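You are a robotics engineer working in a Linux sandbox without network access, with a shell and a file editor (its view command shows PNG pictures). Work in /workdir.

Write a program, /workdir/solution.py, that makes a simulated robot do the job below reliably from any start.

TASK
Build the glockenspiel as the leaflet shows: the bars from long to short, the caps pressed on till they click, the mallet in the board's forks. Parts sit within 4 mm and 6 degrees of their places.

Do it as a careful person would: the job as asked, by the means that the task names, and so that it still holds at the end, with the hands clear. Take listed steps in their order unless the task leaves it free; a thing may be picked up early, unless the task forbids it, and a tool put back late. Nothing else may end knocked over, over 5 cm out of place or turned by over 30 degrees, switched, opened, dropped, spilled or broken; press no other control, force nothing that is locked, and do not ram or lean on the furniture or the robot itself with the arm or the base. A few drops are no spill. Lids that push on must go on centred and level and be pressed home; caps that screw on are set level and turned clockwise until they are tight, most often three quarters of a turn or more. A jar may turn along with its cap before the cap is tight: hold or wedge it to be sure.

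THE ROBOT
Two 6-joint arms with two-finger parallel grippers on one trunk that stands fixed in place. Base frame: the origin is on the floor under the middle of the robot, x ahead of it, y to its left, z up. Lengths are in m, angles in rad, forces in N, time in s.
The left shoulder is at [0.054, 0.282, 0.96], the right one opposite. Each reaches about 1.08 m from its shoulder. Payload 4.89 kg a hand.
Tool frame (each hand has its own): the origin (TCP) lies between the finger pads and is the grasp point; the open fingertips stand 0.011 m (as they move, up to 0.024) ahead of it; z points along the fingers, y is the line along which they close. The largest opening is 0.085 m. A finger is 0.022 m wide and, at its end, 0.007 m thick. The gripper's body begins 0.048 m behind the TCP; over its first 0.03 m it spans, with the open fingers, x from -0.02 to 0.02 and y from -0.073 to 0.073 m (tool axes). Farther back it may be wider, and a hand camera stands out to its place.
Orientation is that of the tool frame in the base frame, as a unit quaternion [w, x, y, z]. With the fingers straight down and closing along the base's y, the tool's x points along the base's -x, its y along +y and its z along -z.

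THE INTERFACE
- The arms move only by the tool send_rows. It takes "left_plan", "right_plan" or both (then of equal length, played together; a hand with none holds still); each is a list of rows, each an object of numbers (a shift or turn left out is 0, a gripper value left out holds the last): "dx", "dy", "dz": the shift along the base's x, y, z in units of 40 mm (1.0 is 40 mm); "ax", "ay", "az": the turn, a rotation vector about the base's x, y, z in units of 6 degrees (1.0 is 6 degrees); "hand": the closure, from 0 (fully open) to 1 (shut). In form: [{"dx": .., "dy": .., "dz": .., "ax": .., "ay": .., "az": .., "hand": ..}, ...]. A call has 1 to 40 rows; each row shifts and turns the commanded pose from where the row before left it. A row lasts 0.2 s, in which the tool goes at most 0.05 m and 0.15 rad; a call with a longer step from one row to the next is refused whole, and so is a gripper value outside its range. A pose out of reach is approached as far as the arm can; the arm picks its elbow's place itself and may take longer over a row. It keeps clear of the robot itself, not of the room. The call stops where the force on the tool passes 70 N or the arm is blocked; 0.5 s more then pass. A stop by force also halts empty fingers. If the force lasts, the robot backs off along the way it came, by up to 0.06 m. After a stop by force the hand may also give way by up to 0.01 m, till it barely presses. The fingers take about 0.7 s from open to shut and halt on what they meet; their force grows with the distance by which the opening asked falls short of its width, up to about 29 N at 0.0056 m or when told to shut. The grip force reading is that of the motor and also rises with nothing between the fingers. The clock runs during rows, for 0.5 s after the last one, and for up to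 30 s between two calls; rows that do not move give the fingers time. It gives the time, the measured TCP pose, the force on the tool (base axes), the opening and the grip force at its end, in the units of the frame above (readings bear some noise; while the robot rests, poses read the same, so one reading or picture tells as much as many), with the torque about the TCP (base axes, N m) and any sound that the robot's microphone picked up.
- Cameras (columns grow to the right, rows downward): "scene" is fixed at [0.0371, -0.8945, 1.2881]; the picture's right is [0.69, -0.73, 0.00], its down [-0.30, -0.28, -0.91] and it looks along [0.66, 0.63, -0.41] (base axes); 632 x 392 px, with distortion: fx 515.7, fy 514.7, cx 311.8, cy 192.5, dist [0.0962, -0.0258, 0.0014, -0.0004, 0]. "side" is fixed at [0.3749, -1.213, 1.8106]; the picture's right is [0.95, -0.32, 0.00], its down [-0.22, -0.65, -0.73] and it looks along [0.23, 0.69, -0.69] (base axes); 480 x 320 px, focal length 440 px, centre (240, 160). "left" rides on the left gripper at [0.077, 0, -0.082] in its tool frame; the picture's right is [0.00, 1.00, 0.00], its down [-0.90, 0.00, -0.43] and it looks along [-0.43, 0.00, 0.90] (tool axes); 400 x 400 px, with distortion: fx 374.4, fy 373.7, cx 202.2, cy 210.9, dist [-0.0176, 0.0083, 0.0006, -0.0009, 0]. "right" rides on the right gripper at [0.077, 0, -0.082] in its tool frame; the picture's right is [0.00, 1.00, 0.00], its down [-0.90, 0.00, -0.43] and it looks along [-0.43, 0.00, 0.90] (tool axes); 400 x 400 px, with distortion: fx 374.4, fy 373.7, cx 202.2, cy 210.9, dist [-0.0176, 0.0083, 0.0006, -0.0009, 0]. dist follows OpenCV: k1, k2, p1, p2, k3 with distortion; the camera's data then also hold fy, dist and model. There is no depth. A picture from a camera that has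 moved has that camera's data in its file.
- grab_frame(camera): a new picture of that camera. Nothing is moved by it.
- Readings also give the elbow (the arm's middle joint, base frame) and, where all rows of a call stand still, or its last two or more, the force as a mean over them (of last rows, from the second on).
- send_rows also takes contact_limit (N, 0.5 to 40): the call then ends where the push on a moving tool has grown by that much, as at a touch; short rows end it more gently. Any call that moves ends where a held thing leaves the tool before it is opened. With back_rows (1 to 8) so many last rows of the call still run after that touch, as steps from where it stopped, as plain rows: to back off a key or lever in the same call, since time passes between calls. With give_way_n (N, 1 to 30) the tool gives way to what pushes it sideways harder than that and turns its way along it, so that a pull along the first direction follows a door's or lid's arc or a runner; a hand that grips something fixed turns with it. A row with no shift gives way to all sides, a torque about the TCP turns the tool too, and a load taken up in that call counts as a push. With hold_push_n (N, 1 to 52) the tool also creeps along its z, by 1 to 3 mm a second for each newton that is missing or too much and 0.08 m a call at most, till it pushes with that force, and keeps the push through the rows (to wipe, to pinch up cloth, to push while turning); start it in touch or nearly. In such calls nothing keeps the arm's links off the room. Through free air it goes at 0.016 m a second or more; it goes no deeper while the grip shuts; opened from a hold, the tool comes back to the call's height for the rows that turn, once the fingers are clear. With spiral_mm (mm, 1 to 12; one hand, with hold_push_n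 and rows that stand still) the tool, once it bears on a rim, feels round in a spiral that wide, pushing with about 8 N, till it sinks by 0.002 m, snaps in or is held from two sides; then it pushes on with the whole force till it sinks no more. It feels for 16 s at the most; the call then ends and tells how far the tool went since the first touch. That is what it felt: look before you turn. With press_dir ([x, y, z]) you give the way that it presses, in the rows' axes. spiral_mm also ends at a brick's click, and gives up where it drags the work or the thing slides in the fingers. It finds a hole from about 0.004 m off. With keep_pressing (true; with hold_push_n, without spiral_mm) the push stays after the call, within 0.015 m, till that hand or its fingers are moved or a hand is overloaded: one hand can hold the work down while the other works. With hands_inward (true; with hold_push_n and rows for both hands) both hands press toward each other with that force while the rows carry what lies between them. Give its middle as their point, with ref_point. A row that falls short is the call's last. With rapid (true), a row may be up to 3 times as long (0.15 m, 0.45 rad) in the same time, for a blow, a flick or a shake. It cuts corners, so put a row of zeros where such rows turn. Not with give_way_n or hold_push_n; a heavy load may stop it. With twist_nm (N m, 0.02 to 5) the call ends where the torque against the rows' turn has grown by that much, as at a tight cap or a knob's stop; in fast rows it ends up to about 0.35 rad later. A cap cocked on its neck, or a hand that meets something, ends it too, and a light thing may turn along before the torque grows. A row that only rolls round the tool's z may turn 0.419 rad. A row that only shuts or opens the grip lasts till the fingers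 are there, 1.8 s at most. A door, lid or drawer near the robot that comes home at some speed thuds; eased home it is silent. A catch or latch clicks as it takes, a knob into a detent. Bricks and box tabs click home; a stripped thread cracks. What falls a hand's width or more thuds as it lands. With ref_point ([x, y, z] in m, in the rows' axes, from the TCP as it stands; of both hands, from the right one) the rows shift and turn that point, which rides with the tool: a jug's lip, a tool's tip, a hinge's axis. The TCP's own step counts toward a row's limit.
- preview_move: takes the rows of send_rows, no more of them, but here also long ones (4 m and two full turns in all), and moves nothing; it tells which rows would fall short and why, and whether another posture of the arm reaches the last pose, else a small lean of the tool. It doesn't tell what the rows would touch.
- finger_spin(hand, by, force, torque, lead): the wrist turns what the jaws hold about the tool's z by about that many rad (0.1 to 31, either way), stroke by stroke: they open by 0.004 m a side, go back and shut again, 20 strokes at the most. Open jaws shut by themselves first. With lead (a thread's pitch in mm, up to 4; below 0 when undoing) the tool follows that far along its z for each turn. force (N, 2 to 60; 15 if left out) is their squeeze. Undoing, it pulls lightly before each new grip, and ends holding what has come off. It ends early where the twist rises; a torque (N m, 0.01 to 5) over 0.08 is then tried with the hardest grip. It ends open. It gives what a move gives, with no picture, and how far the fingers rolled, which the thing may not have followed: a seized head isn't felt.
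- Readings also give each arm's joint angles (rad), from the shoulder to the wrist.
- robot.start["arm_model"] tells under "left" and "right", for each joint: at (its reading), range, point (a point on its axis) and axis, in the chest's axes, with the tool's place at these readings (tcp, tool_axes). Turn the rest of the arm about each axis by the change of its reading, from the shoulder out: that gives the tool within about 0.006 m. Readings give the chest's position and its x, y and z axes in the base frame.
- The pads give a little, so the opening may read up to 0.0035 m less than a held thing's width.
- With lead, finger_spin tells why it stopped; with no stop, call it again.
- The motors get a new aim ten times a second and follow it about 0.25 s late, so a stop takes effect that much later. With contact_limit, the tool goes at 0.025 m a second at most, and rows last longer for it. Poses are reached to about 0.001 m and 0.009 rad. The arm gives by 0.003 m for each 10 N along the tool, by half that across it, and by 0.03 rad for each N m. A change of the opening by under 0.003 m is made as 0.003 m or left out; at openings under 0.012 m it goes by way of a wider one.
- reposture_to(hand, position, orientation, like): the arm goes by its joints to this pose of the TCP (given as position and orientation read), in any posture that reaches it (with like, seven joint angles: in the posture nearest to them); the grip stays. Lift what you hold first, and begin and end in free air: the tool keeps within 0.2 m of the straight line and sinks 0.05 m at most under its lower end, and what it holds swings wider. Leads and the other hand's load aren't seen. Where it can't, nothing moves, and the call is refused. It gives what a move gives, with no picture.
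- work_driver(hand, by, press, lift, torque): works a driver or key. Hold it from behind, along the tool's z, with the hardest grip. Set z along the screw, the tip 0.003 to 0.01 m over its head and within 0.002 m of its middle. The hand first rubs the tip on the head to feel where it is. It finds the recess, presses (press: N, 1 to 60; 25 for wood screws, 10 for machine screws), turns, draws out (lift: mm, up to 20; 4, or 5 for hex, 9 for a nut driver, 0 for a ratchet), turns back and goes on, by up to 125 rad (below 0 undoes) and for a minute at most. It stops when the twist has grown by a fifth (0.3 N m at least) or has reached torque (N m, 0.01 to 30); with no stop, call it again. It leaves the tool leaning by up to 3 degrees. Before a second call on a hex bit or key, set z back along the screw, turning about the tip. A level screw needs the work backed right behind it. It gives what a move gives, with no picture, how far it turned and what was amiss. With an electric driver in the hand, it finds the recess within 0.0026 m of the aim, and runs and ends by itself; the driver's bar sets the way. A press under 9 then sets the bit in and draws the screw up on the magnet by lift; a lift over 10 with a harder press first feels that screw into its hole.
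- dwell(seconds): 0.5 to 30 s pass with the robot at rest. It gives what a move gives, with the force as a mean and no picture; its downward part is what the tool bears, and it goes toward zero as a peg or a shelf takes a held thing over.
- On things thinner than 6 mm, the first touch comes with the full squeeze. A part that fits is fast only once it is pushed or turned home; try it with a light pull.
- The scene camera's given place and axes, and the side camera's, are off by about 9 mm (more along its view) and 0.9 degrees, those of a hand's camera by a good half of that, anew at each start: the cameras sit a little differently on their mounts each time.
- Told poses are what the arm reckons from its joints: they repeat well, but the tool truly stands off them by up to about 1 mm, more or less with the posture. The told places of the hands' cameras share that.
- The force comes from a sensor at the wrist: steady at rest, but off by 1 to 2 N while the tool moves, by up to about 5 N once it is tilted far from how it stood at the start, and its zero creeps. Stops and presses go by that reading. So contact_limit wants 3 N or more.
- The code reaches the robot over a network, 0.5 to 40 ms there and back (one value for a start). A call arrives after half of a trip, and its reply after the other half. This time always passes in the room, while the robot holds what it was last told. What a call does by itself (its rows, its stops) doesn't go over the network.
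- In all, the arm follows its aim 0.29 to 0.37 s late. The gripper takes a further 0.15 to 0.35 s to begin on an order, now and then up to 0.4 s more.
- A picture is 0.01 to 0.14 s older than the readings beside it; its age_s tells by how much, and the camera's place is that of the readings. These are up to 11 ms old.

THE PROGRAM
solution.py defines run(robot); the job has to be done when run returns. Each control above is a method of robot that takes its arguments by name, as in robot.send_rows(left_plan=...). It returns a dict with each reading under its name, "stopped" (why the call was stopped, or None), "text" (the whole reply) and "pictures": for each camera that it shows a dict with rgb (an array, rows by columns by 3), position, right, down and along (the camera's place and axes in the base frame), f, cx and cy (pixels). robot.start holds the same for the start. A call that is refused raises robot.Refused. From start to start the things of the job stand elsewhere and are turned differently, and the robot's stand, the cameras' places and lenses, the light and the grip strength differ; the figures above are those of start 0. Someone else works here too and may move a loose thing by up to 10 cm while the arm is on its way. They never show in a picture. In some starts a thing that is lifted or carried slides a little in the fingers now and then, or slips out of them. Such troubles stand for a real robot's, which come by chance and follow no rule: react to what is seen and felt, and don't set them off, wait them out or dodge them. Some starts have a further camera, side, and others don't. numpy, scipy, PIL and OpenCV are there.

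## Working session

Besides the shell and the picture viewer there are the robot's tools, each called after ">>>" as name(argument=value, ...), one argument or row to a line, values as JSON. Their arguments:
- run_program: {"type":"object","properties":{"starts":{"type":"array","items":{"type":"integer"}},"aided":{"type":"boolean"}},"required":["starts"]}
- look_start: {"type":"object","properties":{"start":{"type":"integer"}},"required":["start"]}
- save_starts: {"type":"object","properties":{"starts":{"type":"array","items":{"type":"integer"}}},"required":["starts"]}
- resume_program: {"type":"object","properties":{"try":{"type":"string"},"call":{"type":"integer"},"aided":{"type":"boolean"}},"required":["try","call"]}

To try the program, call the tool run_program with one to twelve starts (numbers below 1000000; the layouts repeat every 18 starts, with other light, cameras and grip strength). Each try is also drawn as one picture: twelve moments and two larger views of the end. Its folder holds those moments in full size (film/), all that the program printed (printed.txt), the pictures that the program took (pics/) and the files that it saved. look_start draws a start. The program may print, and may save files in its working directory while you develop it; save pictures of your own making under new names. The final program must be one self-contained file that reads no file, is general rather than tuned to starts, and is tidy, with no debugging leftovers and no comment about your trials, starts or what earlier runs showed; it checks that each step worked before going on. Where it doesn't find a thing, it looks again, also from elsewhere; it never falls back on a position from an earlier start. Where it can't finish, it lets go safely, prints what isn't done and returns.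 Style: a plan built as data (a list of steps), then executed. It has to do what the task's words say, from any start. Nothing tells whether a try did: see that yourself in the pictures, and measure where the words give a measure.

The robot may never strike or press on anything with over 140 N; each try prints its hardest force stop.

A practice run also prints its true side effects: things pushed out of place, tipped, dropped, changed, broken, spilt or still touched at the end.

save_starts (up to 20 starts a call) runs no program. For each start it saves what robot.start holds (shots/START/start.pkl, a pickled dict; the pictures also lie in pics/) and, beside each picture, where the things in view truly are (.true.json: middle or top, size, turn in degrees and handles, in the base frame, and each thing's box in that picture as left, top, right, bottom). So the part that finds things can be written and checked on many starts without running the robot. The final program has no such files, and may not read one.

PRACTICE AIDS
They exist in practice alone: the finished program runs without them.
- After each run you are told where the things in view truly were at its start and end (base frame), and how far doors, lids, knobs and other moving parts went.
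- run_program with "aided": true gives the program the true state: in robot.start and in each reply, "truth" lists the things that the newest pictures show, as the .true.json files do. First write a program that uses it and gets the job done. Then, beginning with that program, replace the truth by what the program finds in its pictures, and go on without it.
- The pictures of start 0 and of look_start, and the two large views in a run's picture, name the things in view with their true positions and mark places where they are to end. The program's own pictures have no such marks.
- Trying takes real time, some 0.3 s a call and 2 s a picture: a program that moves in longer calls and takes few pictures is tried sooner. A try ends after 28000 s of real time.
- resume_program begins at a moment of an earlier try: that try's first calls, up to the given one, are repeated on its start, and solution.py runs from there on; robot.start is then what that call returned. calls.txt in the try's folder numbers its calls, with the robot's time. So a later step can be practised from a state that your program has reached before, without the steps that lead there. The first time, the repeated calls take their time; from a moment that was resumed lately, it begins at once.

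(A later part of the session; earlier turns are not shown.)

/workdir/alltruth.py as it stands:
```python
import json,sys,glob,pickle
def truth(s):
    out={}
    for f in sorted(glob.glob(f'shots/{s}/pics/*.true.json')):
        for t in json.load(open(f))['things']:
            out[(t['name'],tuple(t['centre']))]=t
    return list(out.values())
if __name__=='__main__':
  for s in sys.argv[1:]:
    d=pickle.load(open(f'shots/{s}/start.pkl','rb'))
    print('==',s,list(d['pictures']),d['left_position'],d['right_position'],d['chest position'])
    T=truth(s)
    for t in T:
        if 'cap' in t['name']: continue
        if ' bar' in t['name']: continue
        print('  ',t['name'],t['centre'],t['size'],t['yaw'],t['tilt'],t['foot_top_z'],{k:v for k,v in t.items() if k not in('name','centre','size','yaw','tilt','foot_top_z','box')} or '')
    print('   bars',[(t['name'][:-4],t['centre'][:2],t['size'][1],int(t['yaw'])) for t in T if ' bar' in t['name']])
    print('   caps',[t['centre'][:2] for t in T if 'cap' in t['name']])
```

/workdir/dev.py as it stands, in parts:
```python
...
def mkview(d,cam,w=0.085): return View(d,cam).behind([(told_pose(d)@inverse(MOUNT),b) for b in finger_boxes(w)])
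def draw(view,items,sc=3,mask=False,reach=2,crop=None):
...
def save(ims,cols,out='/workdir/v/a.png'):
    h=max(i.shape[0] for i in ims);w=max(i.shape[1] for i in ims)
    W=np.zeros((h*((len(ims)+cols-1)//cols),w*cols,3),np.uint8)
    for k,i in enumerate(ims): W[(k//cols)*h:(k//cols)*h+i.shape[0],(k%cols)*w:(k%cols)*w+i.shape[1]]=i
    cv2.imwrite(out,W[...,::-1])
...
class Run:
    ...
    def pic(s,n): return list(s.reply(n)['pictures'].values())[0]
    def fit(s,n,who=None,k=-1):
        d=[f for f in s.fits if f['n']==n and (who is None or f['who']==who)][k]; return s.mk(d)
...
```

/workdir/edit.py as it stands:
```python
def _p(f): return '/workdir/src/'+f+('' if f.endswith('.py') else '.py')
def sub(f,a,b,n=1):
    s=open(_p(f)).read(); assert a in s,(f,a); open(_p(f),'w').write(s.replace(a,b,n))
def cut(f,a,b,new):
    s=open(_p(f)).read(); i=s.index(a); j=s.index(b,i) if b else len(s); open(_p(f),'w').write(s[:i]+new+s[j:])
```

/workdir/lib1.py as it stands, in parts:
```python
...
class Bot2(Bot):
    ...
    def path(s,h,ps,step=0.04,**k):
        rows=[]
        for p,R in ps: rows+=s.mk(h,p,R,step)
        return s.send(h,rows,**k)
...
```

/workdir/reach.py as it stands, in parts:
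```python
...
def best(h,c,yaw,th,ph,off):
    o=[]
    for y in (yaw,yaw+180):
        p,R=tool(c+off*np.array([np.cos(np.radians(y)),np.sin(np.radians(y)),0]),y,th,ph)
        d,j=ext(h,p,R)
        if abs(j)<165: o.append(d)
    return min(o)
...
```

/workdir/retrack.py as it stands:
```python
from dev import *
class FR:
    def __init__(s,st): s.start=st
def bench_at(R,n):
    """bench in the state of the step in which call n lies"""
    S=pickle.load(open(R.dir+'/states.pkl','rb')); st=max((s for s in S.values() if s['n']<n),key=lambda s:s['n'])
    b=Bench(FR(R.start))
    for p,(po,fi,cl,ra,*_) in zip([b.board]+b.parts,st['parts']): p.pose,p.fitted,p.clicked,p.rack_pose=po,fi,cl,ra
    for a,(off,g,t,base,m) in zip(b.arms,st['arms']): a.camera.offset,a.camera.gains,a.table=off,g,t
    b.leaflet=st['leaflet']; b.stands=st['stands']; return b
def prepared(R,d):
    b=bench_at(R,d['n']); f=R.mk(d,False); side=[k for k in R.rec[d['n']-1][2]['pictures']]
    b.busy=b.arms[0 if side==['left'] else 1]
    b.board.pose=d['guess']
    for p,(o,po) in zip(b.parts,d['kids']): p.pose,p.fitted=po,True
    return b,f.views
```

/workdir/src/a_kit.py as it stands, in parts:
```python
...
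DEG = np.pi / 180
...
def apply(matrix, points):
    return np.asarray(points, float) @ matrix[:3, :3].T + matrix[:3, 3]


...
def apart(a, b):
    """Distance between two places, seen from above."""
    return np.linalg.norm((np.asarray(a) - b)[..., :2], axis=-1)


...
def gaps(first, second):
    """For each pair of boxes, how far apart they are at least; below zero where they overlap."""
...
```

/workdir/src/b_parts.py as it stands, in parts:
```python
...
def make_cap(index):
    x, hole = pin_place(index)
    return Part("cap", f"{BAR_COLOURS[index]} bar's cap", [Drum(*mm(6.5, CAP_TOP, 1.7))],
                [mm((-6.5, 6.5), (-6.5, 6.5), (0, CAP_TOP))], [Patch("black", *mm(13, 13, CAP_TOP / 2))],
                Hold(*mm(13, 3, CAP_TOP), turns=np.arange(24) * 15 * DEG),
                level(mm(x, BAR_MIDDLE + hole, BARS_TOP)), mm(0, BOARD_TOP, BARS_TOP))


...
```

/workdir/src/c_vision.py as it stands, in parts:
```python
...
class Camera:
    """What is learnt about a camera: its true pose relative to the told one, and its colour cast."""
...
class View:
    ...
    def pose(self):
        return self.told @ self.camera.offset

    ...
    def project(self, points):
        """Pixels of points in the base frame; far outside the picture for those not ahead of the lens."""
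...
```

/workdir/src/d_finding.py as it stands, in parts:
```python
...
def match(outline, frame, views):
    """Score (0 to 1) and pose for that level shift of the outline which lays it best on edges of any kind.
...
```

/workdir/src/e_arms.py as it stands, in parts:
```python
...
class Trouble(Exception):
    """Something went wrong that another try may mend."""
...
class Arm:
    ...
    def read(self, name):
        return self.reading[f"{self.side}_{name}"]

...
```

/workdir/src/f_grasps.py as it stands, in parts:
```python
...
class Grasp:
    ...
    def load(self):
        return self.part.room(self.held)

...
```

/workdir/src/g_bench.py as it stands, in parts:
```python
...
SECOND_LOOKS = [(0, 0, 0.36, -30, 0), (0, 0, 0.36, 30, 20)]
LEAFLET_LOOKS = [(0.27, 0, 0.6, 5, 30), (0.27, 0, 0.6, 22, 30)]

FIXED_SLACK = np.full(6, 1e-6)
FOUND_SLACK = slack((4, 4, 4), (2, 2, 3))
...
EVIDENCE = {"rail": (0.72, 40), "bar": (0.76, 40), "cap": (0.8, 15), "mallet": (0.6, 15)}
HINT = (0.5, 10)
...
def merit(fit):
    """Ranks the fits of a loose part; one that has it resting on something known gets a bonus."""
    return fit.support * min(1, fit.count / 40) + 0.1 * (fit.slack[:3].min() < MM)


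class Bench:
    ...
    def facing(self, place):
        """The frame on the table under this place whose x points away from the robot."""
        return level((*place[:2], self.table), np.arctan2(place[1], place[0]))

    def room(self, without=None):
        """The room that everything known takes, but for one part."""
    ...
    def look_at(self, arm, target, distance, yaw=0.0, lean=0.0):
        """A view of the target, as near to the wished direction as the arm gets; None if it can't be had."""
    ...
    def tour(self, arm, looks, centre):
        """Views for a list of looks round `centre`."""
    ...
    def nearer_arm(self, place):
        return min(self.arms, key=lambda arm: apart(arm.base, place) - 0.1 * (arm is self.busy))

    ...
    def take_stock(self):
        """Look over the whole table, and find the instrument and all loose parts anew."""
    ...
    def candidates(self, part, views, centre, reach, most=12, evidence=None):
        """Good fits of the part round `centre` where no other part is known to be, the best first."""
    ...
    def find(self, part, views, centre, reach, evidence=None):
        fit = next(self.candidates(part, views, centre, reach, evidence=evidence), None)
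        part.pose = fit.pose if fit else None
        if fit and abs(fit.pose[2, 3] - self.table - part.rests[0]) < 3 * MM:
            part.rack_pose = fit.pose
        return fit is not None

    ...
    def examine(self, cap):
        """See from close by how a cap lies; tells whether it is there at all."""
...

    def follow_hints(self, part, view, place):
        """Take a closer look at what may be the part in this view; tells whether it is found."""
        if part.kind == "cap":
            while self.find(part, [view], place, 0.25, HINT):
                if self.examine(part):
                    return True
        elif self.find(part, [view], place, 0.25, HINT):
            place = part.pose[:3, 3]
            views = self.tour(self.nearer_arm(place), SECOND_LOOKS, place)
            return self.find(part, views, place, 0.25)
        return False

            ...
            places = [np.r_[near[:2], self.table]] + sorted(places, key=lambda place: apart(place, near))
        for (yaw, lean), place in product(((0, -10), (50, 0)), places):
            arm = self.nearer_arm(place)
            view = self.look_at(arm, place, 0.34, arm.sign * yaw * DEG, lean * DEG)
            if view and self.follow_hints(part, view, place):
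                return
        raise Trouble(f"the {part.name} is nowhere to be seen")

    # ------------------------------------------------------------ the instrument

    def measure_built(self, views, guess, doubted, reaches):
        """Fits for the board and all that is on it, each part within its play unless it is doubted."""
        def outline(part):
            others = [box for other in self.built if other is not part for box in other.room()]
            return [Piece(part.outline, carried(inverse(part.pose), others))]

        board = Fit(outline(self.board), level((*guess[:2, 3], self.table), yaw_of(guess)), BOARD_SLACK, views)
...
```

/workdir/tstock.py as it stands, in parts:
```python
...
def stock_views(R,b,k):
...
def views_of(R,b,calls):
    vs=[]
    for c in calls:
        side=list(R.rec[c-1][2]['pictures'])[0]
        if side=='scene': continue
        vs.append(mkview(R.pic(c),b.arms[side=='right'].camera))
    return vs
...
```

```bash
cd /workdir && grep -E "STEP" runs/035_start121/log.txt | tr '\n' ' ' | sed 's/STEP//g; s/after//g'; echo; sed -n '/STEP fit the green bar after/,/STEP fit the teal bar after/p' runs/035_start121/log.txt | cut -c1-150 | head -40; echo;  sed -n '/STEP fit the mallet/,/TROUBLE/p' runs/035_start123/log.txt | cut -c1-160
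```

```text
 find the board  #0  calibrate the left camera  #7  calibrate the right camera  #17  find the leaflet  #28  find the parts  #33  fit the red rail  #58  fit the green rail  #78  fit the red bar  #101  fit the orange bar  #126  fit the yellow bar  #142  fit the green bar  #159  fit the teal bar  #190  fit the blue bar  #208  fit the purple bar  #224  fit the pink bar  #241  fit the red bar's cap  #257  press the red bar's cap home  #277  fit the orange bar's cap  #282  press the orange bar's cap home  #299  fit the yellow bar's cap  #304  press the yellow bar's cap home  #323  fit the green bar's cap  #328  press the green bar's cap home  #345  fit the teal bar's cap  #350  press the teal bar's cap home  #368  fit the blue bar's cap  #373  press the blue bar's cap home  #392  fit the purple bar's cap  #397  press the purple bar's cap home  #415  fit the pink bar's cap  #419  press the pink bar's cap home  #608  fit the mallet  #612  check the instrument  #628  clear the hands  #634 
STEP fit the green bar after #159
plan green bar (848.4 448.5 730.7|y14.5 t0.0) left lean 15 cant -0 x -3 open 41 turns 0 0 0.1s
   #160 travel l n11  t250 [845.6 447.1 807.3] F [-0.8, 0.5, 0.9] w41.3   
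  fit confirm green bar [161] (849.3 449.0 731.1|y14.4 t0.0) d (0.98 0.25 0.24|0.00 0.01 -0.06) sup 1.00 n182
   #162 grab l n1  t251 [846.9 448.9 785. ] F [-1.3, 1.1, 1.1] w41.3   
   #163 grab l n1 {'contact_limit': 5.0} t253 [846.6 448.4 755.3] F [-1.1, 0.3, 1.6] w41.3   
   #164 grab l n1  t255 [846.6 448.3 755.3] F [-1.1, 0.3, 1.5] w24.8   
  fit see_held green bar [165] (849.6 448.9 731.3|y14.4 t0.3) d (0.28 -0.17 0.15|0.23 0.13 -0.03) sup 1.00 n162
  fit see_held green bar [165] (849.6 448.9 731.3|y14.4 t0.3) d (0.28 -0.17 0.15|0.25 0.13 -0.04) sup 1.00 n162
   #166 travel l n3  t256 [846.7 448.4 807.2] F [-1.2, 0.2, 0.1] w24.8   
   #167 travel l n17  t260 [802.2  86.1 824.7] F [-0.9, 1.1, 0.7] w24.8   
  fit see_held green bar [168] (805.7 86.2 800.0|y2.1 t0.6) d (0.34 -0.01 -0.70|-0.57 -0.48 0.01) sup 0.94 n155
  fit see_held green bar [168] (800.8 86.0 800.7|y2.1 t1.9) d (-4.62 -0.00 0.02|-0.12 -1.78 -0.02) sup 0.77 n109
  track 6 [168] (788.1 71.8 719.0|y-88.2 t0.1) d (-1.23 -0.35 0.11|0.04 -0.06 -0.10) sup 0.89
   #169 settle l n2  t261 [801.4  88.1 796. ] F [-0.7, 0.5, 1.2] w24.8   
   #170 settle l n4  t263 [802.   89.  797.2] F [-1.3, 0.8, 0.9] w24.8   
   #171 settle l n4  t264 [802.   89.2 796.3] F [-0.7, 0.6, 0.9] w24.8   
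   #172 settle l n4  t266 [802.   87.9 797.1] F [-1.1, 1.1, 1.3] w24.8   
   #173 settle l n4  t267 [801.9  88.  796.7] F [-1.3, 0.9, 1.2] w24.8   
   #174 settle l n4  t269 [802.3  88.  796.9] F [-1.3, 0.8, 0.9] w24.8   
  fit see_held green bar [175] (805.3 88.0 772.4|y1.1 t0.4) d (-0.21 -0.08 0.27|-0.06 0.24 -0.01) sup 0.96 n158
  fit see_held green bar [175] (799.9 87.9 773.3|y1.0 t1.0) d (-5.56 -0.12 1.20|0.14 -1.11 -0.10) sup 0.80 n111
  track 6 [168, 175] (788.3 72.4 718.7|y-88.3 t0.1) d (-0.60 0.28 -0.14|0.06 -0.10 -0.10) sup 0.80
   #176 settle l n1  t270 [802.2  89.4 796.7] F [-1.1, 0.7, 0.7] w24.8   
   #177 settle l n4  t271 [801.9  88.8 795.7] F [-1.1, 0.4, 1.0] w24.8   
   #178 settle l n4  t273 [802.4  88.9 796.5] F [-0.8, 0.6, 0.9] w24.8   
  fit see_held green bar [179] (805.2 89.0 772.3|y0.9 t0.2) d (-0.33 0.12 0.31|-0.00 0.06 -0.00) sup 0.98 n160
  fit see_held green bar [179] (800.4 88.9 773.2|y0.8 t1.1) d (-5.19 0.10 1.14|0.27 -1.19 -0.02) sup 0.77 n108
  track 6 [168, 179] (787.8 71.8 719.4|y-88.3 t0.1) d (0.61 -0.57 0.53|0.02 -0.08 0.04) sup 0.80
   #180 settle l n1  t274 [801.5  88.1 796.3] F [-0.5, 1.2, 0.9] w24.8   
   #181 settle l n4  t276 [802.4  87.8 796.7] F [-1.1, 0.9, 0.8] w24.8   
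  fit see_held green bar [182] (805.6 87.9 772.2|y0.8 t0.1) d (0.39 -0.05 -0.36|-0.12 -0.07 -0.03) sup 0.96 n157
  fit see_held green bar [182] (800.4 87.8 773.1|y0.7 t1.2) d (-4.77 -0.07 0.60|0.34 -1.30 -0.12) sup 0.75 n105
  track 6 [168, 182] (787.7 71.5 719.6|y-88.3 t0.1) d (0.32 -0.10 0.71|0.01 -0.09 -0.00) sup 0.81
   #183 settle l n1  t277 [802.5  87.9 796.5] F [-1.1, 0.9, 1.1] w24.8   
   #184 settle l n4  t278 [801.1  87.6 797.3] F [-0.9, 1.1, 1.2] w24.8   
   #185 settle l n4  t280 [801.5  87.5 797.2] F [-0.9, 0.9, 1.1] w24.8   
   #186 lower l n1 {'contact_limit': 5.0} t281 [801.5  87.3 782.4] F [-1.1, 1.1, 0.9] w24.8   
  fit see_held green bar [187] (804.8 88.0 758.3|y1.4 t0.1) d (-0.01 0.59 0.37|0.05 0.23 -0.02) sup 0.97 n160
  fit see_held green bar [187] (801.1 87.9 758.9|y1.4 t1.1) d (-3.70 0.60 0.99|0.33 -0.79 -0.02) sup 0.75 n128

STEP fit the mallet after #422
plan mallet (674.4 -180.8 741.1|y-98.1 t0.0) right lean 5 cant -0 x 33 open 23 turns 0 0 0.2s
   #423 travel r n1  t605 [ 901.4 -216.8  806. ] F [0.4, -0.5, -0.5] w0.0   
   #424 travel r n11  t608 [ 669.8 -214.2  807.1] F [0.4, -0.3, 0.2] w22.8   
  fit confirm mallet [425] (674.2 -180.9 741.0|y-98.3 t0.0) d (0.18 -0.22 -0.02|-0.00 0.00 -0.20) sup 1.00 n35
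   #426 grab r n1  t608 [ 670.  -213.   789.4] F [0.3, -0.6, 0.7] w22.8   
   #427 grab r n1 {'contact_limit': 5.0} t610 [ 669.7 -214.2  759.9] F [0.2, -0.2, 1.0] w22.8   
   #428 grab r n1  t611 [ 669.6 -214.3  759.9] F [0.3, -0.4, 0.9] w6.9   
  fit see_held mallet [429] (674.3 -181.1 741.1|y-98.8 t0.4) d (0.15 -0.26 0.10|-0.00 -0.37 -0.23) sup 1.00 n35
  fit see_held mallet [429] (674.3 -181.1 741.1|y-98.8 t0.4) d (0.15 -0.26 0.10|-0.00 -0.37 -0.23) sup 1.00 n35
   #430 travel r n3  t613 [ 669.4 -214.3  811. ] F [-0.4, -0.8, 0.0] w6.9   
   #431 travel r n9  t615 [ 782.7 -103.8  814.8] F [-0.1, -0.5, 0.2] w6.9   
  fit see_held mallet [432] (790.8 -71.1 796.2|y-104.9 t0.3) d (0.00 0.00 0.00|0.00 -0.00 -0.00) sup 0.00 n0
  fit see_held mallet [432] (790.8 -71.1 796.2|y-104.9 t0.3) d (0.00 0.00 0.00|0.00 -0.00 -0.00) sup 0.00 n0
  track 19 [432] (882.9 -96.6 719.9|y-105.2 t0.1) d (0.55 -0.16 0.37|-0.03 -0.05 -0.11) sup 0.97
   #433 settle r n2  t617 [ 783.5 -103.6  788.4] F [1.4, 1.3, 4.4] w6.9   
   #434 settle r n4  t618 [ 782.4 -104.1  786.9] F [-1.1, 1.0, 4.4] w6.9   
   #435 settle r n4  t619 [ 783.4 -104.7  786.1] F [-1.0, 1.2, 3.8] w6.9   
   #436 settle r n4  t621 [ 782.6 -104.3  786.4] F [-0.7, -0.1, 3.7] w6.9   
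   #437 settle r n4  t622 [ 783.5 -104.9  785.6] F [-0.2, 0.3, 2.8] w6.9   
   #438 settle r n4  t624 [ 783.1 -104.9  785.4] F [0.4, -0.9, 1.5] w6.9   
  fit see_held mallet [439] (791.5 -72.3 766.8|y-105.3 t0.1) d (0.00 0.00 0.00|0.00 -0.00 -0.00) sup 0.00 n0
  fit see_held mallet [439] (791.5 -72.3 766.8|y-105.3 t0.1) d (0.00 0.00 0.00|0.00 -0.00 -0.00) sup 0.00 n0
  track 19 [432, 439] (882.8 -96.6 719.9|y-105.1 t0.1) d (0.01 -0.09 0.45|-0.11 -0.09 0.04) sup 0.94
   #440 settle r n1  t625 [ 782.1 -104.2  786.2] F [0.4, -0.5, 0.5] w6.9   
   #441 settle r n5  t627 [ 782.7 -104.6  786.2] F [0.2, -0.3, 0.4] w6.9   
  fit see_held mallet [442] (791.0 -72.0 767.6|y-105.2 t0.2) d (0.00 0.00 0.00|0.00 0.00 0.00) sup 0.00 n0
  fit see_held mallet [442] (791.0 -72.0 767.6|y-105.2 t0.2) d (0.00 0.00 0.00|0.00 0.00 0.00) sup 0.00 n0
  track 19 [432, 442] (882.8 -96.7 720.1|y-105.1 t0.2) d (0.08 0.05 0.59|-0.12 -0.11 -0.00) sup 0.95
   #443 lower r n1 {'contact_limit': 5.0} t629 [ 783.  -103.5  783.2] F [0.4, -0.1, 0.2] w6.9 the force on the tool changed   
  fit see_held mallet [444] (791.3 -70.9 764.6|y-105.2 t0.2) d (0.00 0.00 0.00|0.00 0.00 0.00) sup 0.00 n0
  fit see_held mallet [444] (791.3 -70.9 764.6|y-105.2 t0.2) d (0.00 0.00 0.00|0.00 0.00 0.00) sup 0.00 n0
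   #445 travel r n2  t630 [ 783.  -104.   810.9] F [0.1, -0.4, -0.4] w6.9   
   #446 travel r n3  t631 [ 782.7 -104.8  814.9] F [0.3, -0.1, -0.1] w6.9   
  fit see_held mallet [447] (791.0 -72.2 796.3|y-105.2 t0.2) d (0.00 0.00 0.00|0.00 0.00 0.00) sup 0.00 n0
  fit see_held mallet [447] (791.0 -72.2 796.3|y-105.2 t0.2) d (0.00 0.00 0.00|0.00 0.00 0.00) sup 0.00 n0
  track 19 [447] (883.0 -96.4 719.9|y-105.1 t0.0) d (-0.37 0.13 0.43|-0.03 -0.03 0.01) sup 0.91
   #448 settle r n2  t632 [ 783.2 -103.6  786.6] F [-0.1, -0.2, 0.9] w6.9   
   #449 settle r n4  t634 [ 783.1 -103.9  786.3] F [0.3, -0.5, 0.5] w6.9   
  fit see_held mallet [450] (791.5 -71.3 767.6|y-105.2 t0.1) d (0.00 0.00 0.00|-0.00 0.00 -0.00) sup 0.00 n0
  fit see_held mallet [450] (791.5 -71.3 767.6|y-105.2 t0.1) d (0.00 0.00 0.00|-0.00 0.00 -0.00) sup 0.00 n0
  track 19 [447, 450] (883.0 -96.2 719.6|y-105.1 t0.1) d (-0.19 -0.04 0.14|-0.07 -0.03 0.00) sup 0.96
   #451 lower r n1 {'contact_limit': 5.0} t636 [ 783.3 -104.4  775.8] F [0.4, -0.8, -0.3] w6.9 the force on the tool changed   
  fit see_held mallet [452] (791.7 -71.8 757.1|y-105.2 t0.1) d (0.00 0.00 0.00|-0.00 0.00 -0.00) sup 0.00 n0
  fit see_held mallet [452] (791.7 -71.8 757.1|y-105.2 t0.1) d (0.00 0.00 0.00|-0.00 0.00 -0.00) sup 0.00 n0
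   #453 travel r n2  t637 [ 783.1 -104.2  810.8] F [-0.1, -0.5, 0.1] w6.9   
   #454 travel r n3  t638 [ 782.4 -105.   814. ] F [0.3, -0.3, 0.0] w6.9   
  fit see_held mallet [455] (790.8 -72.4 795.3|y-105.2 t0.1) d (0.00 0.00 0.00|-0.00 0.00 -0.00) sup 0.00 n0
  fit see_held mallet [455] (790.8 -72.4 795.3|y-105.2 t0.1) d (0.00 -0.00 0.00|-0.00 0.00 -0.00) sup 0.00 n0
  track 19 [455] (883.1 -96.6 719.9|y-105.1 t0.0) d (0.40 0.14 0.46|-0.03 -0.03 0.00) sup 0.93
   #456 settle r n2  t640 [ 782.8 -106.6  786.8] F [0.2, -0.8, 0.5] w6.9   
   #457 settle r n4  t641 [ 782.6 -105.5  786.4] F [0.3, -0.5, 0.6] w6.9   
   #458 settle r n4  t642 [ 782.2 -105.9  786.4] F [0.1, -0.1, 0.8] w6.9   
   #459 settle r n4  t644 [ 782.6 -105.9  786.8] F [0.0, -0.7, 0.7] w6.9   
  fit see_held mallet [460] (790.9 -73.3 768.2|y-105.0 t0.1) d (0.00 0.00 0.00|-0.00 -0.00 -0.00) sup 0.00 n0
  fit see_held mallet [460] (790.9 -73.3 768.2|y-105.0 t0.1) d (0.00 0.00 0.00|-0.00 -0.00 -0.00) sup 0.00 n0
  track 19 [455, 460] (883.0 -96.5 719.9|y-105.1 t0.1) d (-0.03 -0.09 0.41|-0.11 -0.08 0.01) sup 0.95
   #461 lower r n1 {'contact_limit': 5.0} t646 [ 782.8 -105.4  765.1] F [0.8, 1.0, 2.1] w6.9   
  fit see_held mallet [462] (791.1 -72.8 746.4|y-105.0 t0.1) d (0.00 0.00 0.00|-0.00 -0.00 0.00) sup 0.00 n0
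  fit see_held mallet [462] (791.1 -72.8 746.4|y-105.0 t0.1) d (0.00 0.00 0.00|-0.00 -0.00 0.00) sup 0.00 n0
   #463 release r n1  t647 [ 783.  -105.5  764.1] F [0.2, -0.5, 0.6] w14.8   
   #464 release r n4  t649 [ 782.8 -105.9  814.6] F [0.0, -0.1, 0.1] w14.8   
  track 20 [465] (882.7 -96.9 720.0|y-105.1 t0.1) d (0.40 -0.20 0.52|-0.04 -0.04 0.03) sup 0.84
  seated mallet [465] (0.00 -0.00 -0.00|0.00 0.00 0.00) sup 0.00 n0
   #466 travel r n5  t651 [ 768.5 -120.4  919.3] F [0.2, -0.5, 0.0] w85.3   
   #468 travel r n7  t653 [ 690.4 -119.1  890.3] F [-0.4, -0.8, 0.4] w85.3   
   #470 travel r n9  t655 [742.6 -47.4 919.3] F [-0.3, -0.4, 0.0] w85.3   
  track 20 [465, 467, 469, 471] (883.0 -96.8 720.1|y-105.2 t0.2) d (-0.15 0.24 0.60|0.05 -0.18 -0.06) sup 0.86
  seated mallet [465, 467, 469, 471] (0.00 -0.00 0.00|-0.00 0.00 -0.00) sup 0.00 n0
TROUBLE #471 the mallet doesn't sit right
```

```bash
cd /workdir && python3 - <<'E'
from dev import *
R=Run('035_start123'); ims=[]
for n in (429,432,439,444,452,462):
    f=R.fit(n,'see_held',0); ims.append(draw(f.views[0],[(f.outline,f.pose)],sc=1))
for n in (465,469): ims.append(R.pic(n)['rgb'])
save(ims,4)
E
sed -n "/STEP fit the pink bar's cap/,/STEP press the pink/p" runs/035_start121/log.txt | grep -vE "travel|fit candidates|fit lie_of|settle" | cut -c1-150 | head -40; grep -E "^  fit candidates" runs/035_start121/log.txt | sed -n 1,400p | grep cap | head -14 | cut -c1-150
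```

```text
STEP fit the pink bar's cap after #419
plan pink bar's cap NONE (703.6 455.6 718.5|y0.0 t0.0)
examined #426 (703.6 455.6 718.5|y0.0 t0.0) 0.58 False
examined #434 (736.3 66.4 754.9|y0.0 t0.0) 0.46 False
examined #440 (740.3 37.5 754.9|y-0.0 t0.0) 0.45 False
examined #446 (826.6 8.7 754.9|y-0.0 t0.0) 0.52 False
hole_end (840.1 232.0 725.4|y180.0 t90.0) [-1.  0. -0.]
examined #454 (832.3 227.9 728.4|y0.0 t0.0) 0.66 True
turning NONE pink bar's cap (840.1 232.0 725.4|y180.0 t90.0) 880 0.1s
way_out [834. 232. 725.] [ 0. 32.  0.]
   #456 touch_top l n1 {'contact_limit': 5.0} t735 [833.8 232.5 753. ] F [0.8, 0.8, -0.4] w0.0   
   #457 draw_out l n3 {'hold_push_n': 8.0, 'press_dir': [0, 0, -1]} t736 [833.8 232.6 752.7] F [-3.0, 1.7, 10.0] w0.0   
   #458 draw_out l n11 {'hold_push_n': 8.0, 'press_dir': [0, 0, -1]} t739 [834.7 262.6 744.2] F [0.1, -4.5, 7.3] w0.0   
   #459 draw_out l n3  t740 [833.2 264.  779.5] F [0.4, 0.6, -0.6] w0.0   
examined #468 (862.2 199.3 728.4|y0.0 t0.0) 0.53 False
examined #474 (771.6 196.1 728.4|y-0.0 t0.0) 0.55 False
examined #480 (832.8 234.6 718.9|y0.0 t0.0) 0.58 False
examined #488 (842.2 442.3 718.9|y0.0 t0.0) 0.56 False
examined #494 (724.4 224.0 728.4|y-0.0 t0.0) 0.63 False
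examined #504 (740.2 231.2 718.9|y0.0 t0.0) 0.61 False
examined #510 (831.9 197.4 728.4|y-0.0 t0.0) 0.51 False
examined #516 (594.7 167.1 718.9|y-0.0 t0.0) 0.52 False
examined #522 (699.1 275.4 718.9|y0.0 t0.0) 0.54 False
examined #528 (462.8 167.9 718.9|y0.0 t0.0) 0.37 False
examined #536 (837.4 465.0 718.9|y0.0 t0.0) 0.57 False
examined #542 (851.2 468.5 718.9|y0.0 t0.0) 0.61 False
examined #550 (744.6 15.0 728.4|y0.0 t0.0) 0.53 False
examined #558 (544.3 315.7 718.9|y-0.0 t0.0) 0.40 False
examined #564 (667.9 461.3 718.9|y0.0 t0.0) 0.59 False
examined #570 (704.5 432.6 718.9|y0.0 t0.0) 0.54 False
examined #579 (829.6 -55.9 728.0|y0.0 t0.0) 0.49 False
hole_end (652.7 -387.4 718.5|y0.0 t0.0) [0. 0. 1.]
examined #589 (652.0 -387.9 718.5|y-0.0 t0.0) 1.00 True
plan pink bar's cap (652.7 -387.4 718.5|y0.0 t0.0) right lean 5 cant -0 x -1 open 29 turns 345 135 0.2s
plan pink bar's cap (652.7 -387.4 718.5|y0.0 t0.0) right lean 5 cant -0 x -1 open 29 turns 345 135 0.2s
  fit confirm pink bar's cap [591] (652.7 -387.1 718.5|y-15.0 t0.0) d (-0.12 0.27 0.01|0.00 0.00 -0.01) sup 1.00 n26
   #592 grab r n1  t994 [ 651.5 -386.1  777.1] F [0.4, 0.7, 0.3] w28.7   
   #593 grab r n1 {'contact_limit': 5.0} t996 [ 651.4 -387.2  746. ] F [0.4, 0.6, 1.1] w28.7   
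   #594 grab r n1  t998 [ 651.5 -387.3  746. ] F [0.3, 0.7, 0.9] w12.9   
  fit see_held pink bar's cap [595] (653.1 -387.7 718.6|y-15.0 t0.1) d (0.54 -0.48 0.05|0.10 0.07 0.00) sup 0.80 n8
  fit candidates red bar's cap [52, 50, 58] (954.0 -36.6 718.6|y-0.0 t0.0) d (0.58 -0.83 0.02|0.00 -0.00 -0.00) sup 1.00 n78
  fit candidates red bar's cap [56, 54, 58] (749.4 -388.2 718.5|y0.0 t0.0) d (-0.08 -1.37 0.01|-0.00 -0.00 0.00) sup 1.00 n48
  fit candidates red bar's cap [56, 58] (651.8 -388.4 718.5|y-0.0 t0.0) d (1.39 -1.57 0.00|-0.00 -0.00 -0.00) sup 1.00 n26
  fit candidates red bar's cap [56, 58] (674.7 -337.7 718.5|y0.0 t0.0) d (0.23 -1.90 0.02|0.00 0.00 0.02) sup 1.00 n52
  fit candidates red bar's cap [54, 56, 52] (840.6 -377.8 718.5|y0.0 t0.0) d (1.12 -0.01 0.00|-0.00 -0.00 0.00) sup 1.00 n52
  fit candidates red bar's cap [54, 52, 56] (1020.0 -274.7 718.5|y-0.0 t0.0) d (0.55 -1.94 -0.00|0.00 -0.00 -0.00) sup 1.00 n78
  fit candidates red bar's cap [54, 52, 56] (880.2 -262.8 718.5|y0.0 t0.0) d (1.79 -1.97 -0.00|0.00 -0.00 0.01) sup 1.00 n78
  fit candidates red bar's cap [54, 52, 56] (809.9 -269.3 718.5|y0.0 t0.0) d (0.49 0.52 0.00|0.00 0.00 0.02) sup 0.98 n77
  fit candidates red bar's cap [43, 41, 39] (703.6 455.6 718.5|y0.0 t0.0) d (-0.88 -0.57 0.00|-0.00 0.00 0.02) sup 0.89 n41
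  fit candidates red bar's cap [45, 39, 37] (699.5 291.2 718.5|y-0.0 t0.0) d (1.03 -3.01 0.00|0.00 0.00 -0.00) sup 0.71 n44
  fit candidates red bar's cap [43, 45] (662.9 402.6 718.5|y-0.0 t0.0) d (0.42 -2.62 0.00|0.00 0.00 -0.00) sup 0.60 n27
  fit candidates red bar's cap [39, 41, 45] (840.9 353.3 718.5|y0.0 t0.0) d (1.43 -0.91 0.01|0.00 0.00 0.00) sup 0.61 n50
  fit candidates red bar's cap [39, 41, 37] (854.6 301.3 718.5|y-0.0 t0.0) d (3.12 1.11 0.01|0.00 0.00 -0.00) sup 0.63 n45
  fit candidates red bar's cap [45, 39, 43] (701.0 346.4 718.5|y-0.0 t0.0) d (2.57 -1.82 0.00|0.00 0.00 -0.00) sup 0.65 n41
```

View /workdir/v/a.png

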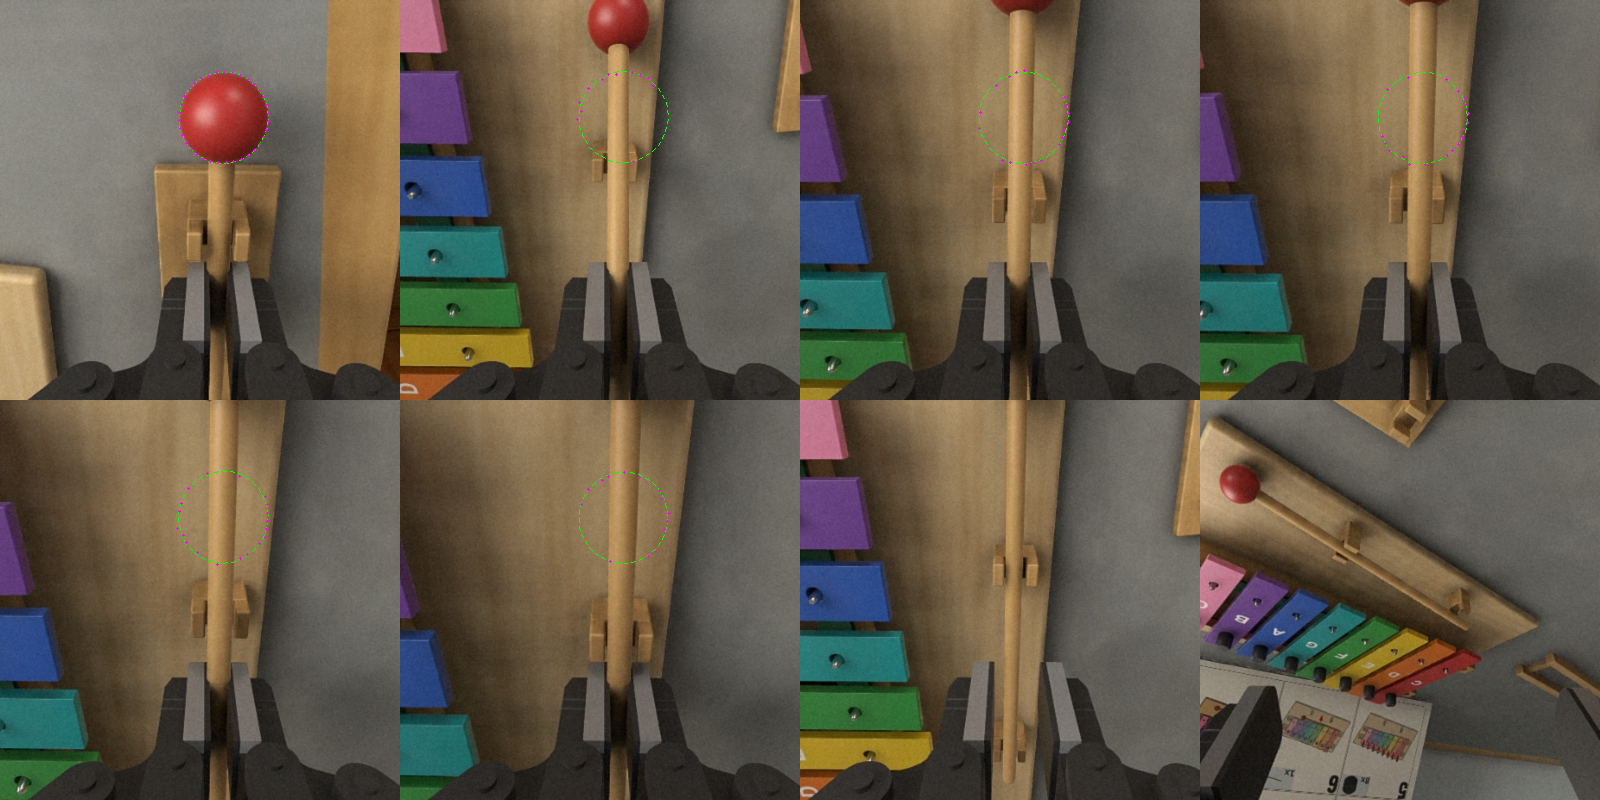

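```bash
cd /workdir && python3 - <<'E'
from dev import *
R=Run('035_start121'); ims=[]
S=pickle.load(open(R.dir+'/states.pkl','rb'))["fit the pink bar's cap"]
def crop(n,p,r=45):
    side=list(R.rec[n-1][2]['pictures'])[0]; a=S['arms'][side=='right']; v=mkview(R.pic(n),Camera(a[0],a[1])); c=v.project(np.array(p)/1000).round().astype(int)
    im=cv2.copyMakeBorder(v.picture['rgb'],200,200,200,200,0); im=im[200+c[1]-r:200+c[1]+r,200+c[0]-r:200+c[0]+r]; return cv2.resize(im,(270,270),interpolation=cv2.INTER_CUBIC)
for n in (39,41,43): ims.append(crop(n,(703.6,455.6,725),25))
for n in (450,452,454): ims.append(crop(n,(834,232,725),70))
for n in (56,58): ims.append(crop(n,(652,-388,725),25))
save(ims,3)
E
cat > t58.py <<'E'
import dev,tstock,sys
from tstock import *
for d in sorted(glob.glob('runs/%s*'%sys.argv[1])):
    name=os.path.basename(d); R=Run(name); n,calls=stock_views(R,None,0)[0]
    b=bench_at(R,n); b.busy=b.arms[0]; vs=views_of(R,b,calls[-12:])
    b.tour=lambda arm,looks,c,vs=vs,b=b: vs if arm is b.arms[0] else []
    b.take_stock()
    for c in b.caps: c.pose=None
    F=list(b.candidates(make_cap(0),vs,b.board.pose[:3,3],0.72,most=40,evidence=(0.6,10)))
    true=[f['pose'][:3,3] for f in R.fits if f['who']=='confirm' and 'cap' in f['name'] and f['sup']>0.8]
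    T=[f for f in F if true and apart(np.array(true),f.pose[:3,3]).min()<0.008]
    def rack(f): return gaps(make_cap(0).room(f.pose),b.room()[1:]).min()*1000
    print(name[4:],'T%d'%len(T),' '.join('%.2f/%d'%(f.support,f.count) for f in T if f.support<0.97 or f.count<40),'| F',' '.join('%.2f/%d/g%.0f'%(f.support,f.count,rack(f)) for f in F if f not in T and f.support>0.7),flush=True)
E
(timeout 560 python3 t58.py 035 > /tmp/o1 2>&1 &  timeout 560 python3 t58.py 026 > /tmp/o2 2>&1; wait); cat /tmp/o1 /tmp/o2 | cut -c1-220
```

```text
start115 T8  | F 0.72/34/g-0 0.83/19/g162
start116 T0  | F 1.00/65/g70 1.00/78/g76 1.00/71/g67 1.00/78/g27 1.00/52/g27 1.00/78/g36 1.00/52/g35 0.97/76/g121 0.86/31/g-2
start117 T7 1.00/26 1.00/26 | F 
start118 T8  | F 0.73/19/g216
start119 T8 0.92/49 1.00/26 | F 
start120 T8 0.96/76 0.96/76 | F 
start121 T8 1.00/26 | F 0.86/40/g-0 0.71/44/g-1 0.71/28/g-1
start122 T8 0.96/75 0.95/75 | F 0.74/32/g-1 0.75/24/g-1
start123 T8  | F 0.71/15/g-1
start124 T8 1.00/37 | F 
start125 T8 0.89/70 1.00/26 | F 0.75/37/g-3
start126 T8 0.96/76 | F 
start100 T8 0.94/74 | F 
start101 T7 0.94/50 1.00/26 | F 1.00/75/g104 0.76/32/g-1
start102 T8 0.96/76 0.96/76 | F 0.77/44/g-1 0.72/48/g-1
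start103 T0  | F 1.00/78/g78 1.00/52/g98 1.00/78/g27 1.00/45/g150 1.00/52/g142 1.00/78/g29 0.96/76/g33 1.00/26/g148 0.76/33/g-1
start104 T8  | F 0.76/28/g-2 0.76/20/g172
start105 T8  | F 0.90/18/g-2 0.73/22/g-1 0.75/17/g-1 0.73/16/g-1
start106 T8 1.00/39 | F 0.81/35/g-4
start107 T8 0.97/76 1.00/26 | F 
start108 T8  | F 
start109 T8  | F 
start110 T8 0.91/56 1.00/26 | F 
start111 T7 1.00/28 1.00/26 | F 
```

View /workdir/v/a.png

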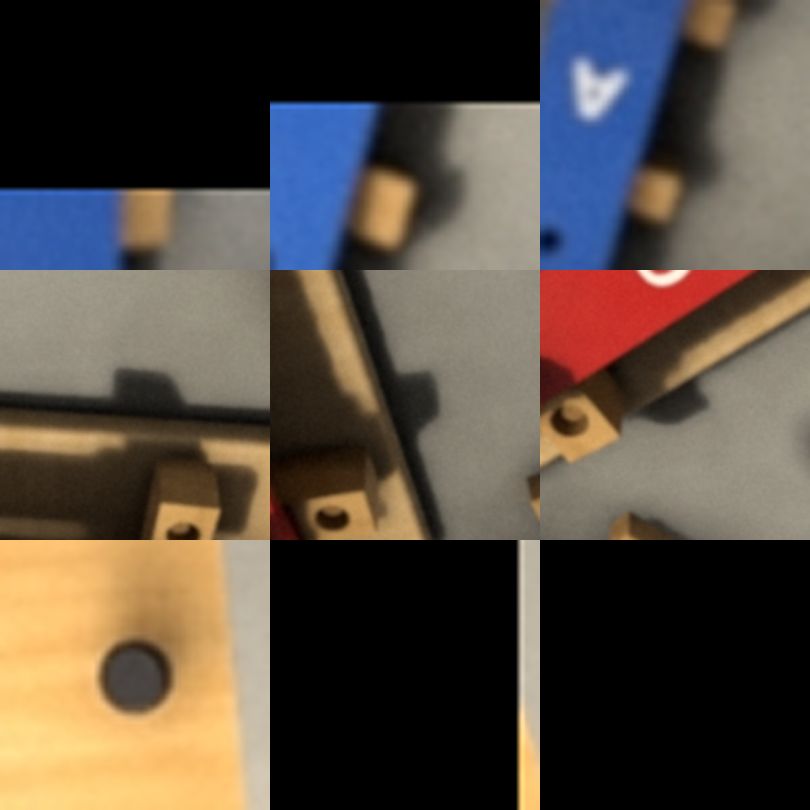

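```bash
cd /workdir && python3 - <<'E'
from edit import *
sub('g_bench','min(1, fit.count / 40)','min(1, fit.count / 25)')
cut('g_bench','    def follow_hints(','    # ------------------------------------------------------------ the instrument','''    def follow_up(self, part, view, place, evidence):
        """Take a closer look at what may be the part in this view; tells whether it is found."""
        if part.kind == "cap":
            while self.find(part, [view], place, 0.25, evidence):
                if self.examine(part):
                    return True
        elif self.find(part, [view], place, 0.25, evidence):
            place = part.pose[:3, 3]
            views = self.tour(self.nearer_arm(place), SECOND_LOOKS, place)
            return self.find(part, views, place, 0.25)
        return False

    def search(self, part, near=None):
        """Look for a part round `near`, then all over the table: for a plain sight of it, then for any hint."""
        frame = self.facing(self.board.pose[:3, 3])
        places = [apply(frame, (ahead, aside, 0)) for ahead in (-0.14, 0.1) for aside in (-0.4, -0.2, 0, 0.2, 0.4)]
        looks = []
        if near is not None:
            places.sort(key=lambda place: apart(place, near))
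            looks += product(SEARCH_SLANTS, [np.r_[near[:2], self.table]], [HINT])
        looks += [*product(SEARCH_SLANTS[:1], places, [EVIDENCE[part.kind]]), *product(SEARCH_SLANTS, places, [HINT])]
        for (yaw, lean), place, evidence in looks:
            arm = self.nearer_arm(place)
            view = self.look_at(arm, place, 0.34, arm.sign * yaw * DEG, lean * DEG)
            if view and self.follow_up(part, view, place, evidence):
                return
        raise Trouble(f"the {part.name} is nowhere to be seen")

''')
sub('g_bench','''LEAFLET_LOOKS = [(0.27, 0, 0.6, 5, 30), (0.27, 0, 0.6, 22, 30)]
''','''LEAFLET_LOOKS = [(0.27, 0, 0.6, 5, 30), (0.27, 0, 0.6, 22, 30)]
SEARCH_SLANTS = [(0, -10), (50, 0)]  # yaw and lean
''')
E
python3 tstock.py 035_start121 035_start105 2>&1 | tail -3 | cut -c1-250;  python3 tstock.py 026_start105 026_start106 035_start116 | cut -c1-250; grep -A1 "def find(self" src/g_bench.py | head -3; python3 mkresume.py 035_start116 "fit the orange bar"
```

```text
    s.dir=sorted(glob.glob('/workdir/runs/%s*'%name))[0]; s.start,s.rec=pickle.load(open(s.dir+'/rec.pkl','rb'))
          ~~~~~~~~~~~~~~~~~~~~~~~~~~~~~~~~~~~~~~~~~~~^^^
IndexError: list index out of range
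026_start105 4 57 12 25.3s missing [] 651,-374 694,-417 631,-318 982,-314 855,-460 728,-470 764,-500 812,-480
026_start106 1 57 12 34.3s missing [] 981,-327 951,-88 971,-471 687,-395 730,-433 784,-355 630,-206 800,-427
035_start116 15 58 12 20.8s missing [] 757,-171 873,-175 712,-171 987,-72 729,-213 907,-319 703,-136 1096,-269
    def find(self, part, views, centre, reach, evidence=None):
        fit = next(self.candidates(part, views, centre, reach, evidence=evidence), None)
035_start116 call 157
```

>>> resume_program(
  try="035_start116",
  call=157,
)

```text
start 116: the program ran to its end; ended at 787 s after 366 calls; force stops 0; side effects: none; picture: runs/036_start116/film.png
truly, at the start (base frame, m): glockenspiel board middle [0.837, 0.064, 0.735], turned -88.0 degrees; red felted rail middle [0.796, -0.376, 0.739], turned -1.0 degrees; green felted rail middle [0.821, -0.261, 0.736], turned -4.0 degrees; red bar middle [0.706, 0.38, 0.734], turned -89.0 degrees; orange bar middle [0.918, 0.352, 0.734], turned -91.0 degrees; yellow bar middle [0.709, 0.271, 0.734], turned -89.0 degrees; green bar middle [0.92, 0.462, 0.734], turned -91.0 degrees; teal bar middle [0.916, 0.297, 0.734], turned -91.0 degrees; blue bar middle [0.705, 0.435, 0.734], turned -89.0 degrees; purple bar middle [0.919, 0.407, 0.734], turned -91.0 degrees; pink bar middle [0.708, 0.326, 0.734], turned -89.0 degrees; mallet middle [0.648, 0.04, 0.741], turned -84.0 degrees; pin cap middle [0.874, -0.174, 0.726], turned -97.0 degrees; pin cap middle [0.713, -0.17, 0.726], turned -50.0 degrees; pin cap middle [0.758, -0.171, 0.726], turned 31.0 degrees; pin cap middle [0.703, -0.135, 0.726], turned 85.0 degrees
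truly, at the end (base frame, m): glockenspiel board middle [0.838, 0.064, 0.735], turned -88.0 degrees; red felted rail middle [0.894, 0.066, 0.748], turned 88.0 degrees; green felted rail middle [0.819, 0.064, 0.745], turned 95.0 degrees; red bar middle [0.853, 0.177, 0.753], turned -88.0 degrees; orange bar middle [0.854, 0.146, 0.753], turned -88.0 degrees; yellow bar middle [0.855, 0.114, 0.753], turned -88.0 degrees; green bar middle [0.856, 0.082, 0.753], turned -88.0 degrees; teal bar middle [0.857, 0.05, 0.753], turned -89.0 degrees; blue bar middle [0.857, 0.018, 0.753], turned -88.0 degrees; purple bar middle [0.858, -0.014, 0.753], turned -89.0 degrees; pink bar middle [0.859, -0.046, 0.753], turned -88.0 degrees; mallet middle [0.744, 0.062, 0.746], turned -89.0 degrees; pin cap middle [0.896, 0.146, 0.763], turned -92.0 degrees; pin cap middle [0.893, 0.05, 0.763], turned -79.0 degrees; pin cap middle [0.894, 0.082, 0.763], turned 3.0 degrees; pin cap middle [0.895, 0.114, 0.763], turned 73.0 degrees
Trying to fit the pink bar: it slipped out of the fingers.
```

```bash
cd /workdir && python3 tstock.py 035_start121 | cut -c1-250
```

```text
035_start121 3 58 12 22.7s missing [] 749,-388 652,-388 675,-338 840,-378 1020,-275 880,-263 810,-269 954,-37
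```

```bash
cd /workdir && cat > margins.py <<'E'
import sys,glob,re,collections,os,numpy as np
M=collections.defaultdict(list)
for pat in sys.argv[1:]:
  for d in sorted(glob.glob('runs/%s*'%pat)):
    name=os.path.basename(d).replace('_start',':'); L=open(d+'/log.txt').read().split('\n'); best={}; step=''
    for l in L:
        if l.startswith('STEP'): step=l[5:].split(' after')[0]
        m=re.match(r'  fit (see_held|confirm|calibrate|find_board) (.*?) ?\[(.*?)\].*sup ([\d.]+) n(\d+)',l)
        if m:
            kind=m[2].split(' ')[-1]; k=(m[1]+' '+kind,m[3].split(',')[0]+' '+m[2].split(' ')[0]); best[k]=max(best.get(k,0),float(m[4])) if m[1]!='calibrate' else float(m[4])
        m=re.match(r'  track (\d+) \[(.*?)\].*sup ([\d.]+)',l)
        if m: k=('track',m[2].split(',')[-1].strip()+'/'+m[1]); best[k]=max(best.get(k,0),float(m[3]))
        m=re.match(r'  seated (.*?) \[(.*?)\] \((.*?)\|(.*?)\) sup ([\d.]+) n(\d+)',l)
        if m:
            kind=m[1].split(' ')[-1]; w='review ' if step.startswith('check') else 'seated '; k=m[2].split(',')[-1].strip()+' '+m[1].split(' ')[0]
            best[(w+kind,k)]=float(m[5])
            lim=np.array([3,2.5,4,90,2.6,1.6] if kind=='mallet' else [3,3,3,4,3,4]); o=np.abs(np.array((m[3]+' '+m[4]).split(),float))/lim
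            best[(w+kind+' 1-off',k+' a%d'%o.argmax())]=round(1-o.max(),2)
    for (a,b),v in best.items(): M[a].append((v,name,b))
for a in sorted(M):
    v=sorted(M[a]); print('%-20s n%-4d'%(a,len(v)),' | '.join('%.2f %s #%s'%(x[0],x[1][4:] if len(sys.argv)==2 else x[1],x[2]) for x in v[:4]))
E
python3 margins.py 035
```

```text
calibrate            n24   0.88 120 #9  | 0.90 125 #20  | 0.92 124 #9  | 0.94 126 #20 
confirm bar          n95   0.95 115 #148 green | 0.96 115 #113 orange | 0.96 115 #185 blue | 0.96 115 #221 pink
confirm cap          n92   0.86 117 #385 yellow | 0.95 117 #327 red | 0.95 119 #312 green | 0.95 122 #388 pink
confirm mallet       n17   0.81 125 #477 mallet | 0.94 122 #411 mallet | 0.94 122 #413 mallet | 0.94 122 #415 mallet
confirm rail         n24   0.94 116 #60 red | 0.95 126 #92 green | 0.96 116 #84 green | 0.96 124 #60 red
find_board           n12   0.96 126 #5  | 0.98 120 #5  | 0.99 117 #5  | 0.99 122 #5 
review bar           n88   0.78 118 #495 blue | 0.79 124 #436 blue | 0.84 119 #511 blue | 0.85 120 #510 orange
review bar 1-off     n88   0.29 122 #444 red a3 | 0.40 124 #436 red a1 | 0.42 118 #495 blue a0 | 0.44 123 #530 orange a0
review cap           n88   0.80 122 #444 purple | 0.82 117 #575 blue | 0.82 117 #575 purple | 0.85 122 #444 blue
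review cap 1-off     n88   0.52 120 #510 orange a2 | 0.53 120 #510 yellow a2 | 0.54 120 #510 red a2 | 0.56 120 #510 green a2
review mallet        n11   0.80 125 #499 mallet | 0.82 121 #634 mallet | 0.89 123 #530 mallet | 0.90 122 #444 mallet
review mallet 1-off  n11   0.44 121 #634 mallet a0 | 0.51 120 #510 mallet a0 | 0.62 123 #530 mallet a5 | 0.72 122 #444 mallet a5
seated bar           n89   0.61 126 #151 orange | 0.74 116 #157 red | 0.89 122 #138 orange | 0.92 118 #233 purple
seated bar 1-off     n89   0.56 123 #205 blue a0 | 0.57 126 #187 green a1 | 0.58 120 #137 orange a0 | 0.58 122 #195 teal a0
seated cap           n89   0.67 122 #361 blue | 0.86 118 #389 green | 0.87 121 #277 red | 0.88 125 #324 green
seated cap 1-off     n89   -0.02 123 #259 red a0 | 0.39 123 #265 red a2 | 0.39 125 #372 blue a2 | 0.43 118 #369 yellow a2
seated mallet        n15   0.00 123 #465 mallet | 0.00 123 #471 mallet | 0.00 123 #472 mallet | 0.00 123 #478 mallet
seated mallet 1-off  n15   0.55 123 #524 mallet a5 | 0.72 122 #438 mallet a0 | 0.77 124 #430 mallet a4 | 0.80 117 #569 mallet a0
seated rail          n24   0.89 116 #82 red | 0.93 116 #104 green | 0.96 121 #78 red | 0.97 115 #76 red
seated rail 1-off    n24   0.65 116 #82 red a2 | 0.65 122 #97 green a2 | 0.66 117 #111 green a0 | 0.69 118 #94 green a0
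see_held bar         n383  0.50 116 #208 orange | 0.57 116 #289 orange | 0.58 116 #166 orange | 0.58 116 #249 orange
see_held cap         n289  0.54 122 #355 blue | 0.55 117 #392 yellow | 0.56 117 #456 blue | 0.56 117 #481 purple
see_held mallet      n59   0.00 123 #432 mallet | 0.00 123 #439 mallet | 0.00 123 #442 mallet | 0.00 123 #444 mallet
see_held rail        n104  0.80 116 #101 green | 0.80 116 #74 red | 0.80 116 #77 red | 0.82 116 #79 red
track                n730  0.69 120 #175/6 | 0.70 120 #173/6 | 0.71 115 #247/11 | 0.71 122 #172/6
```

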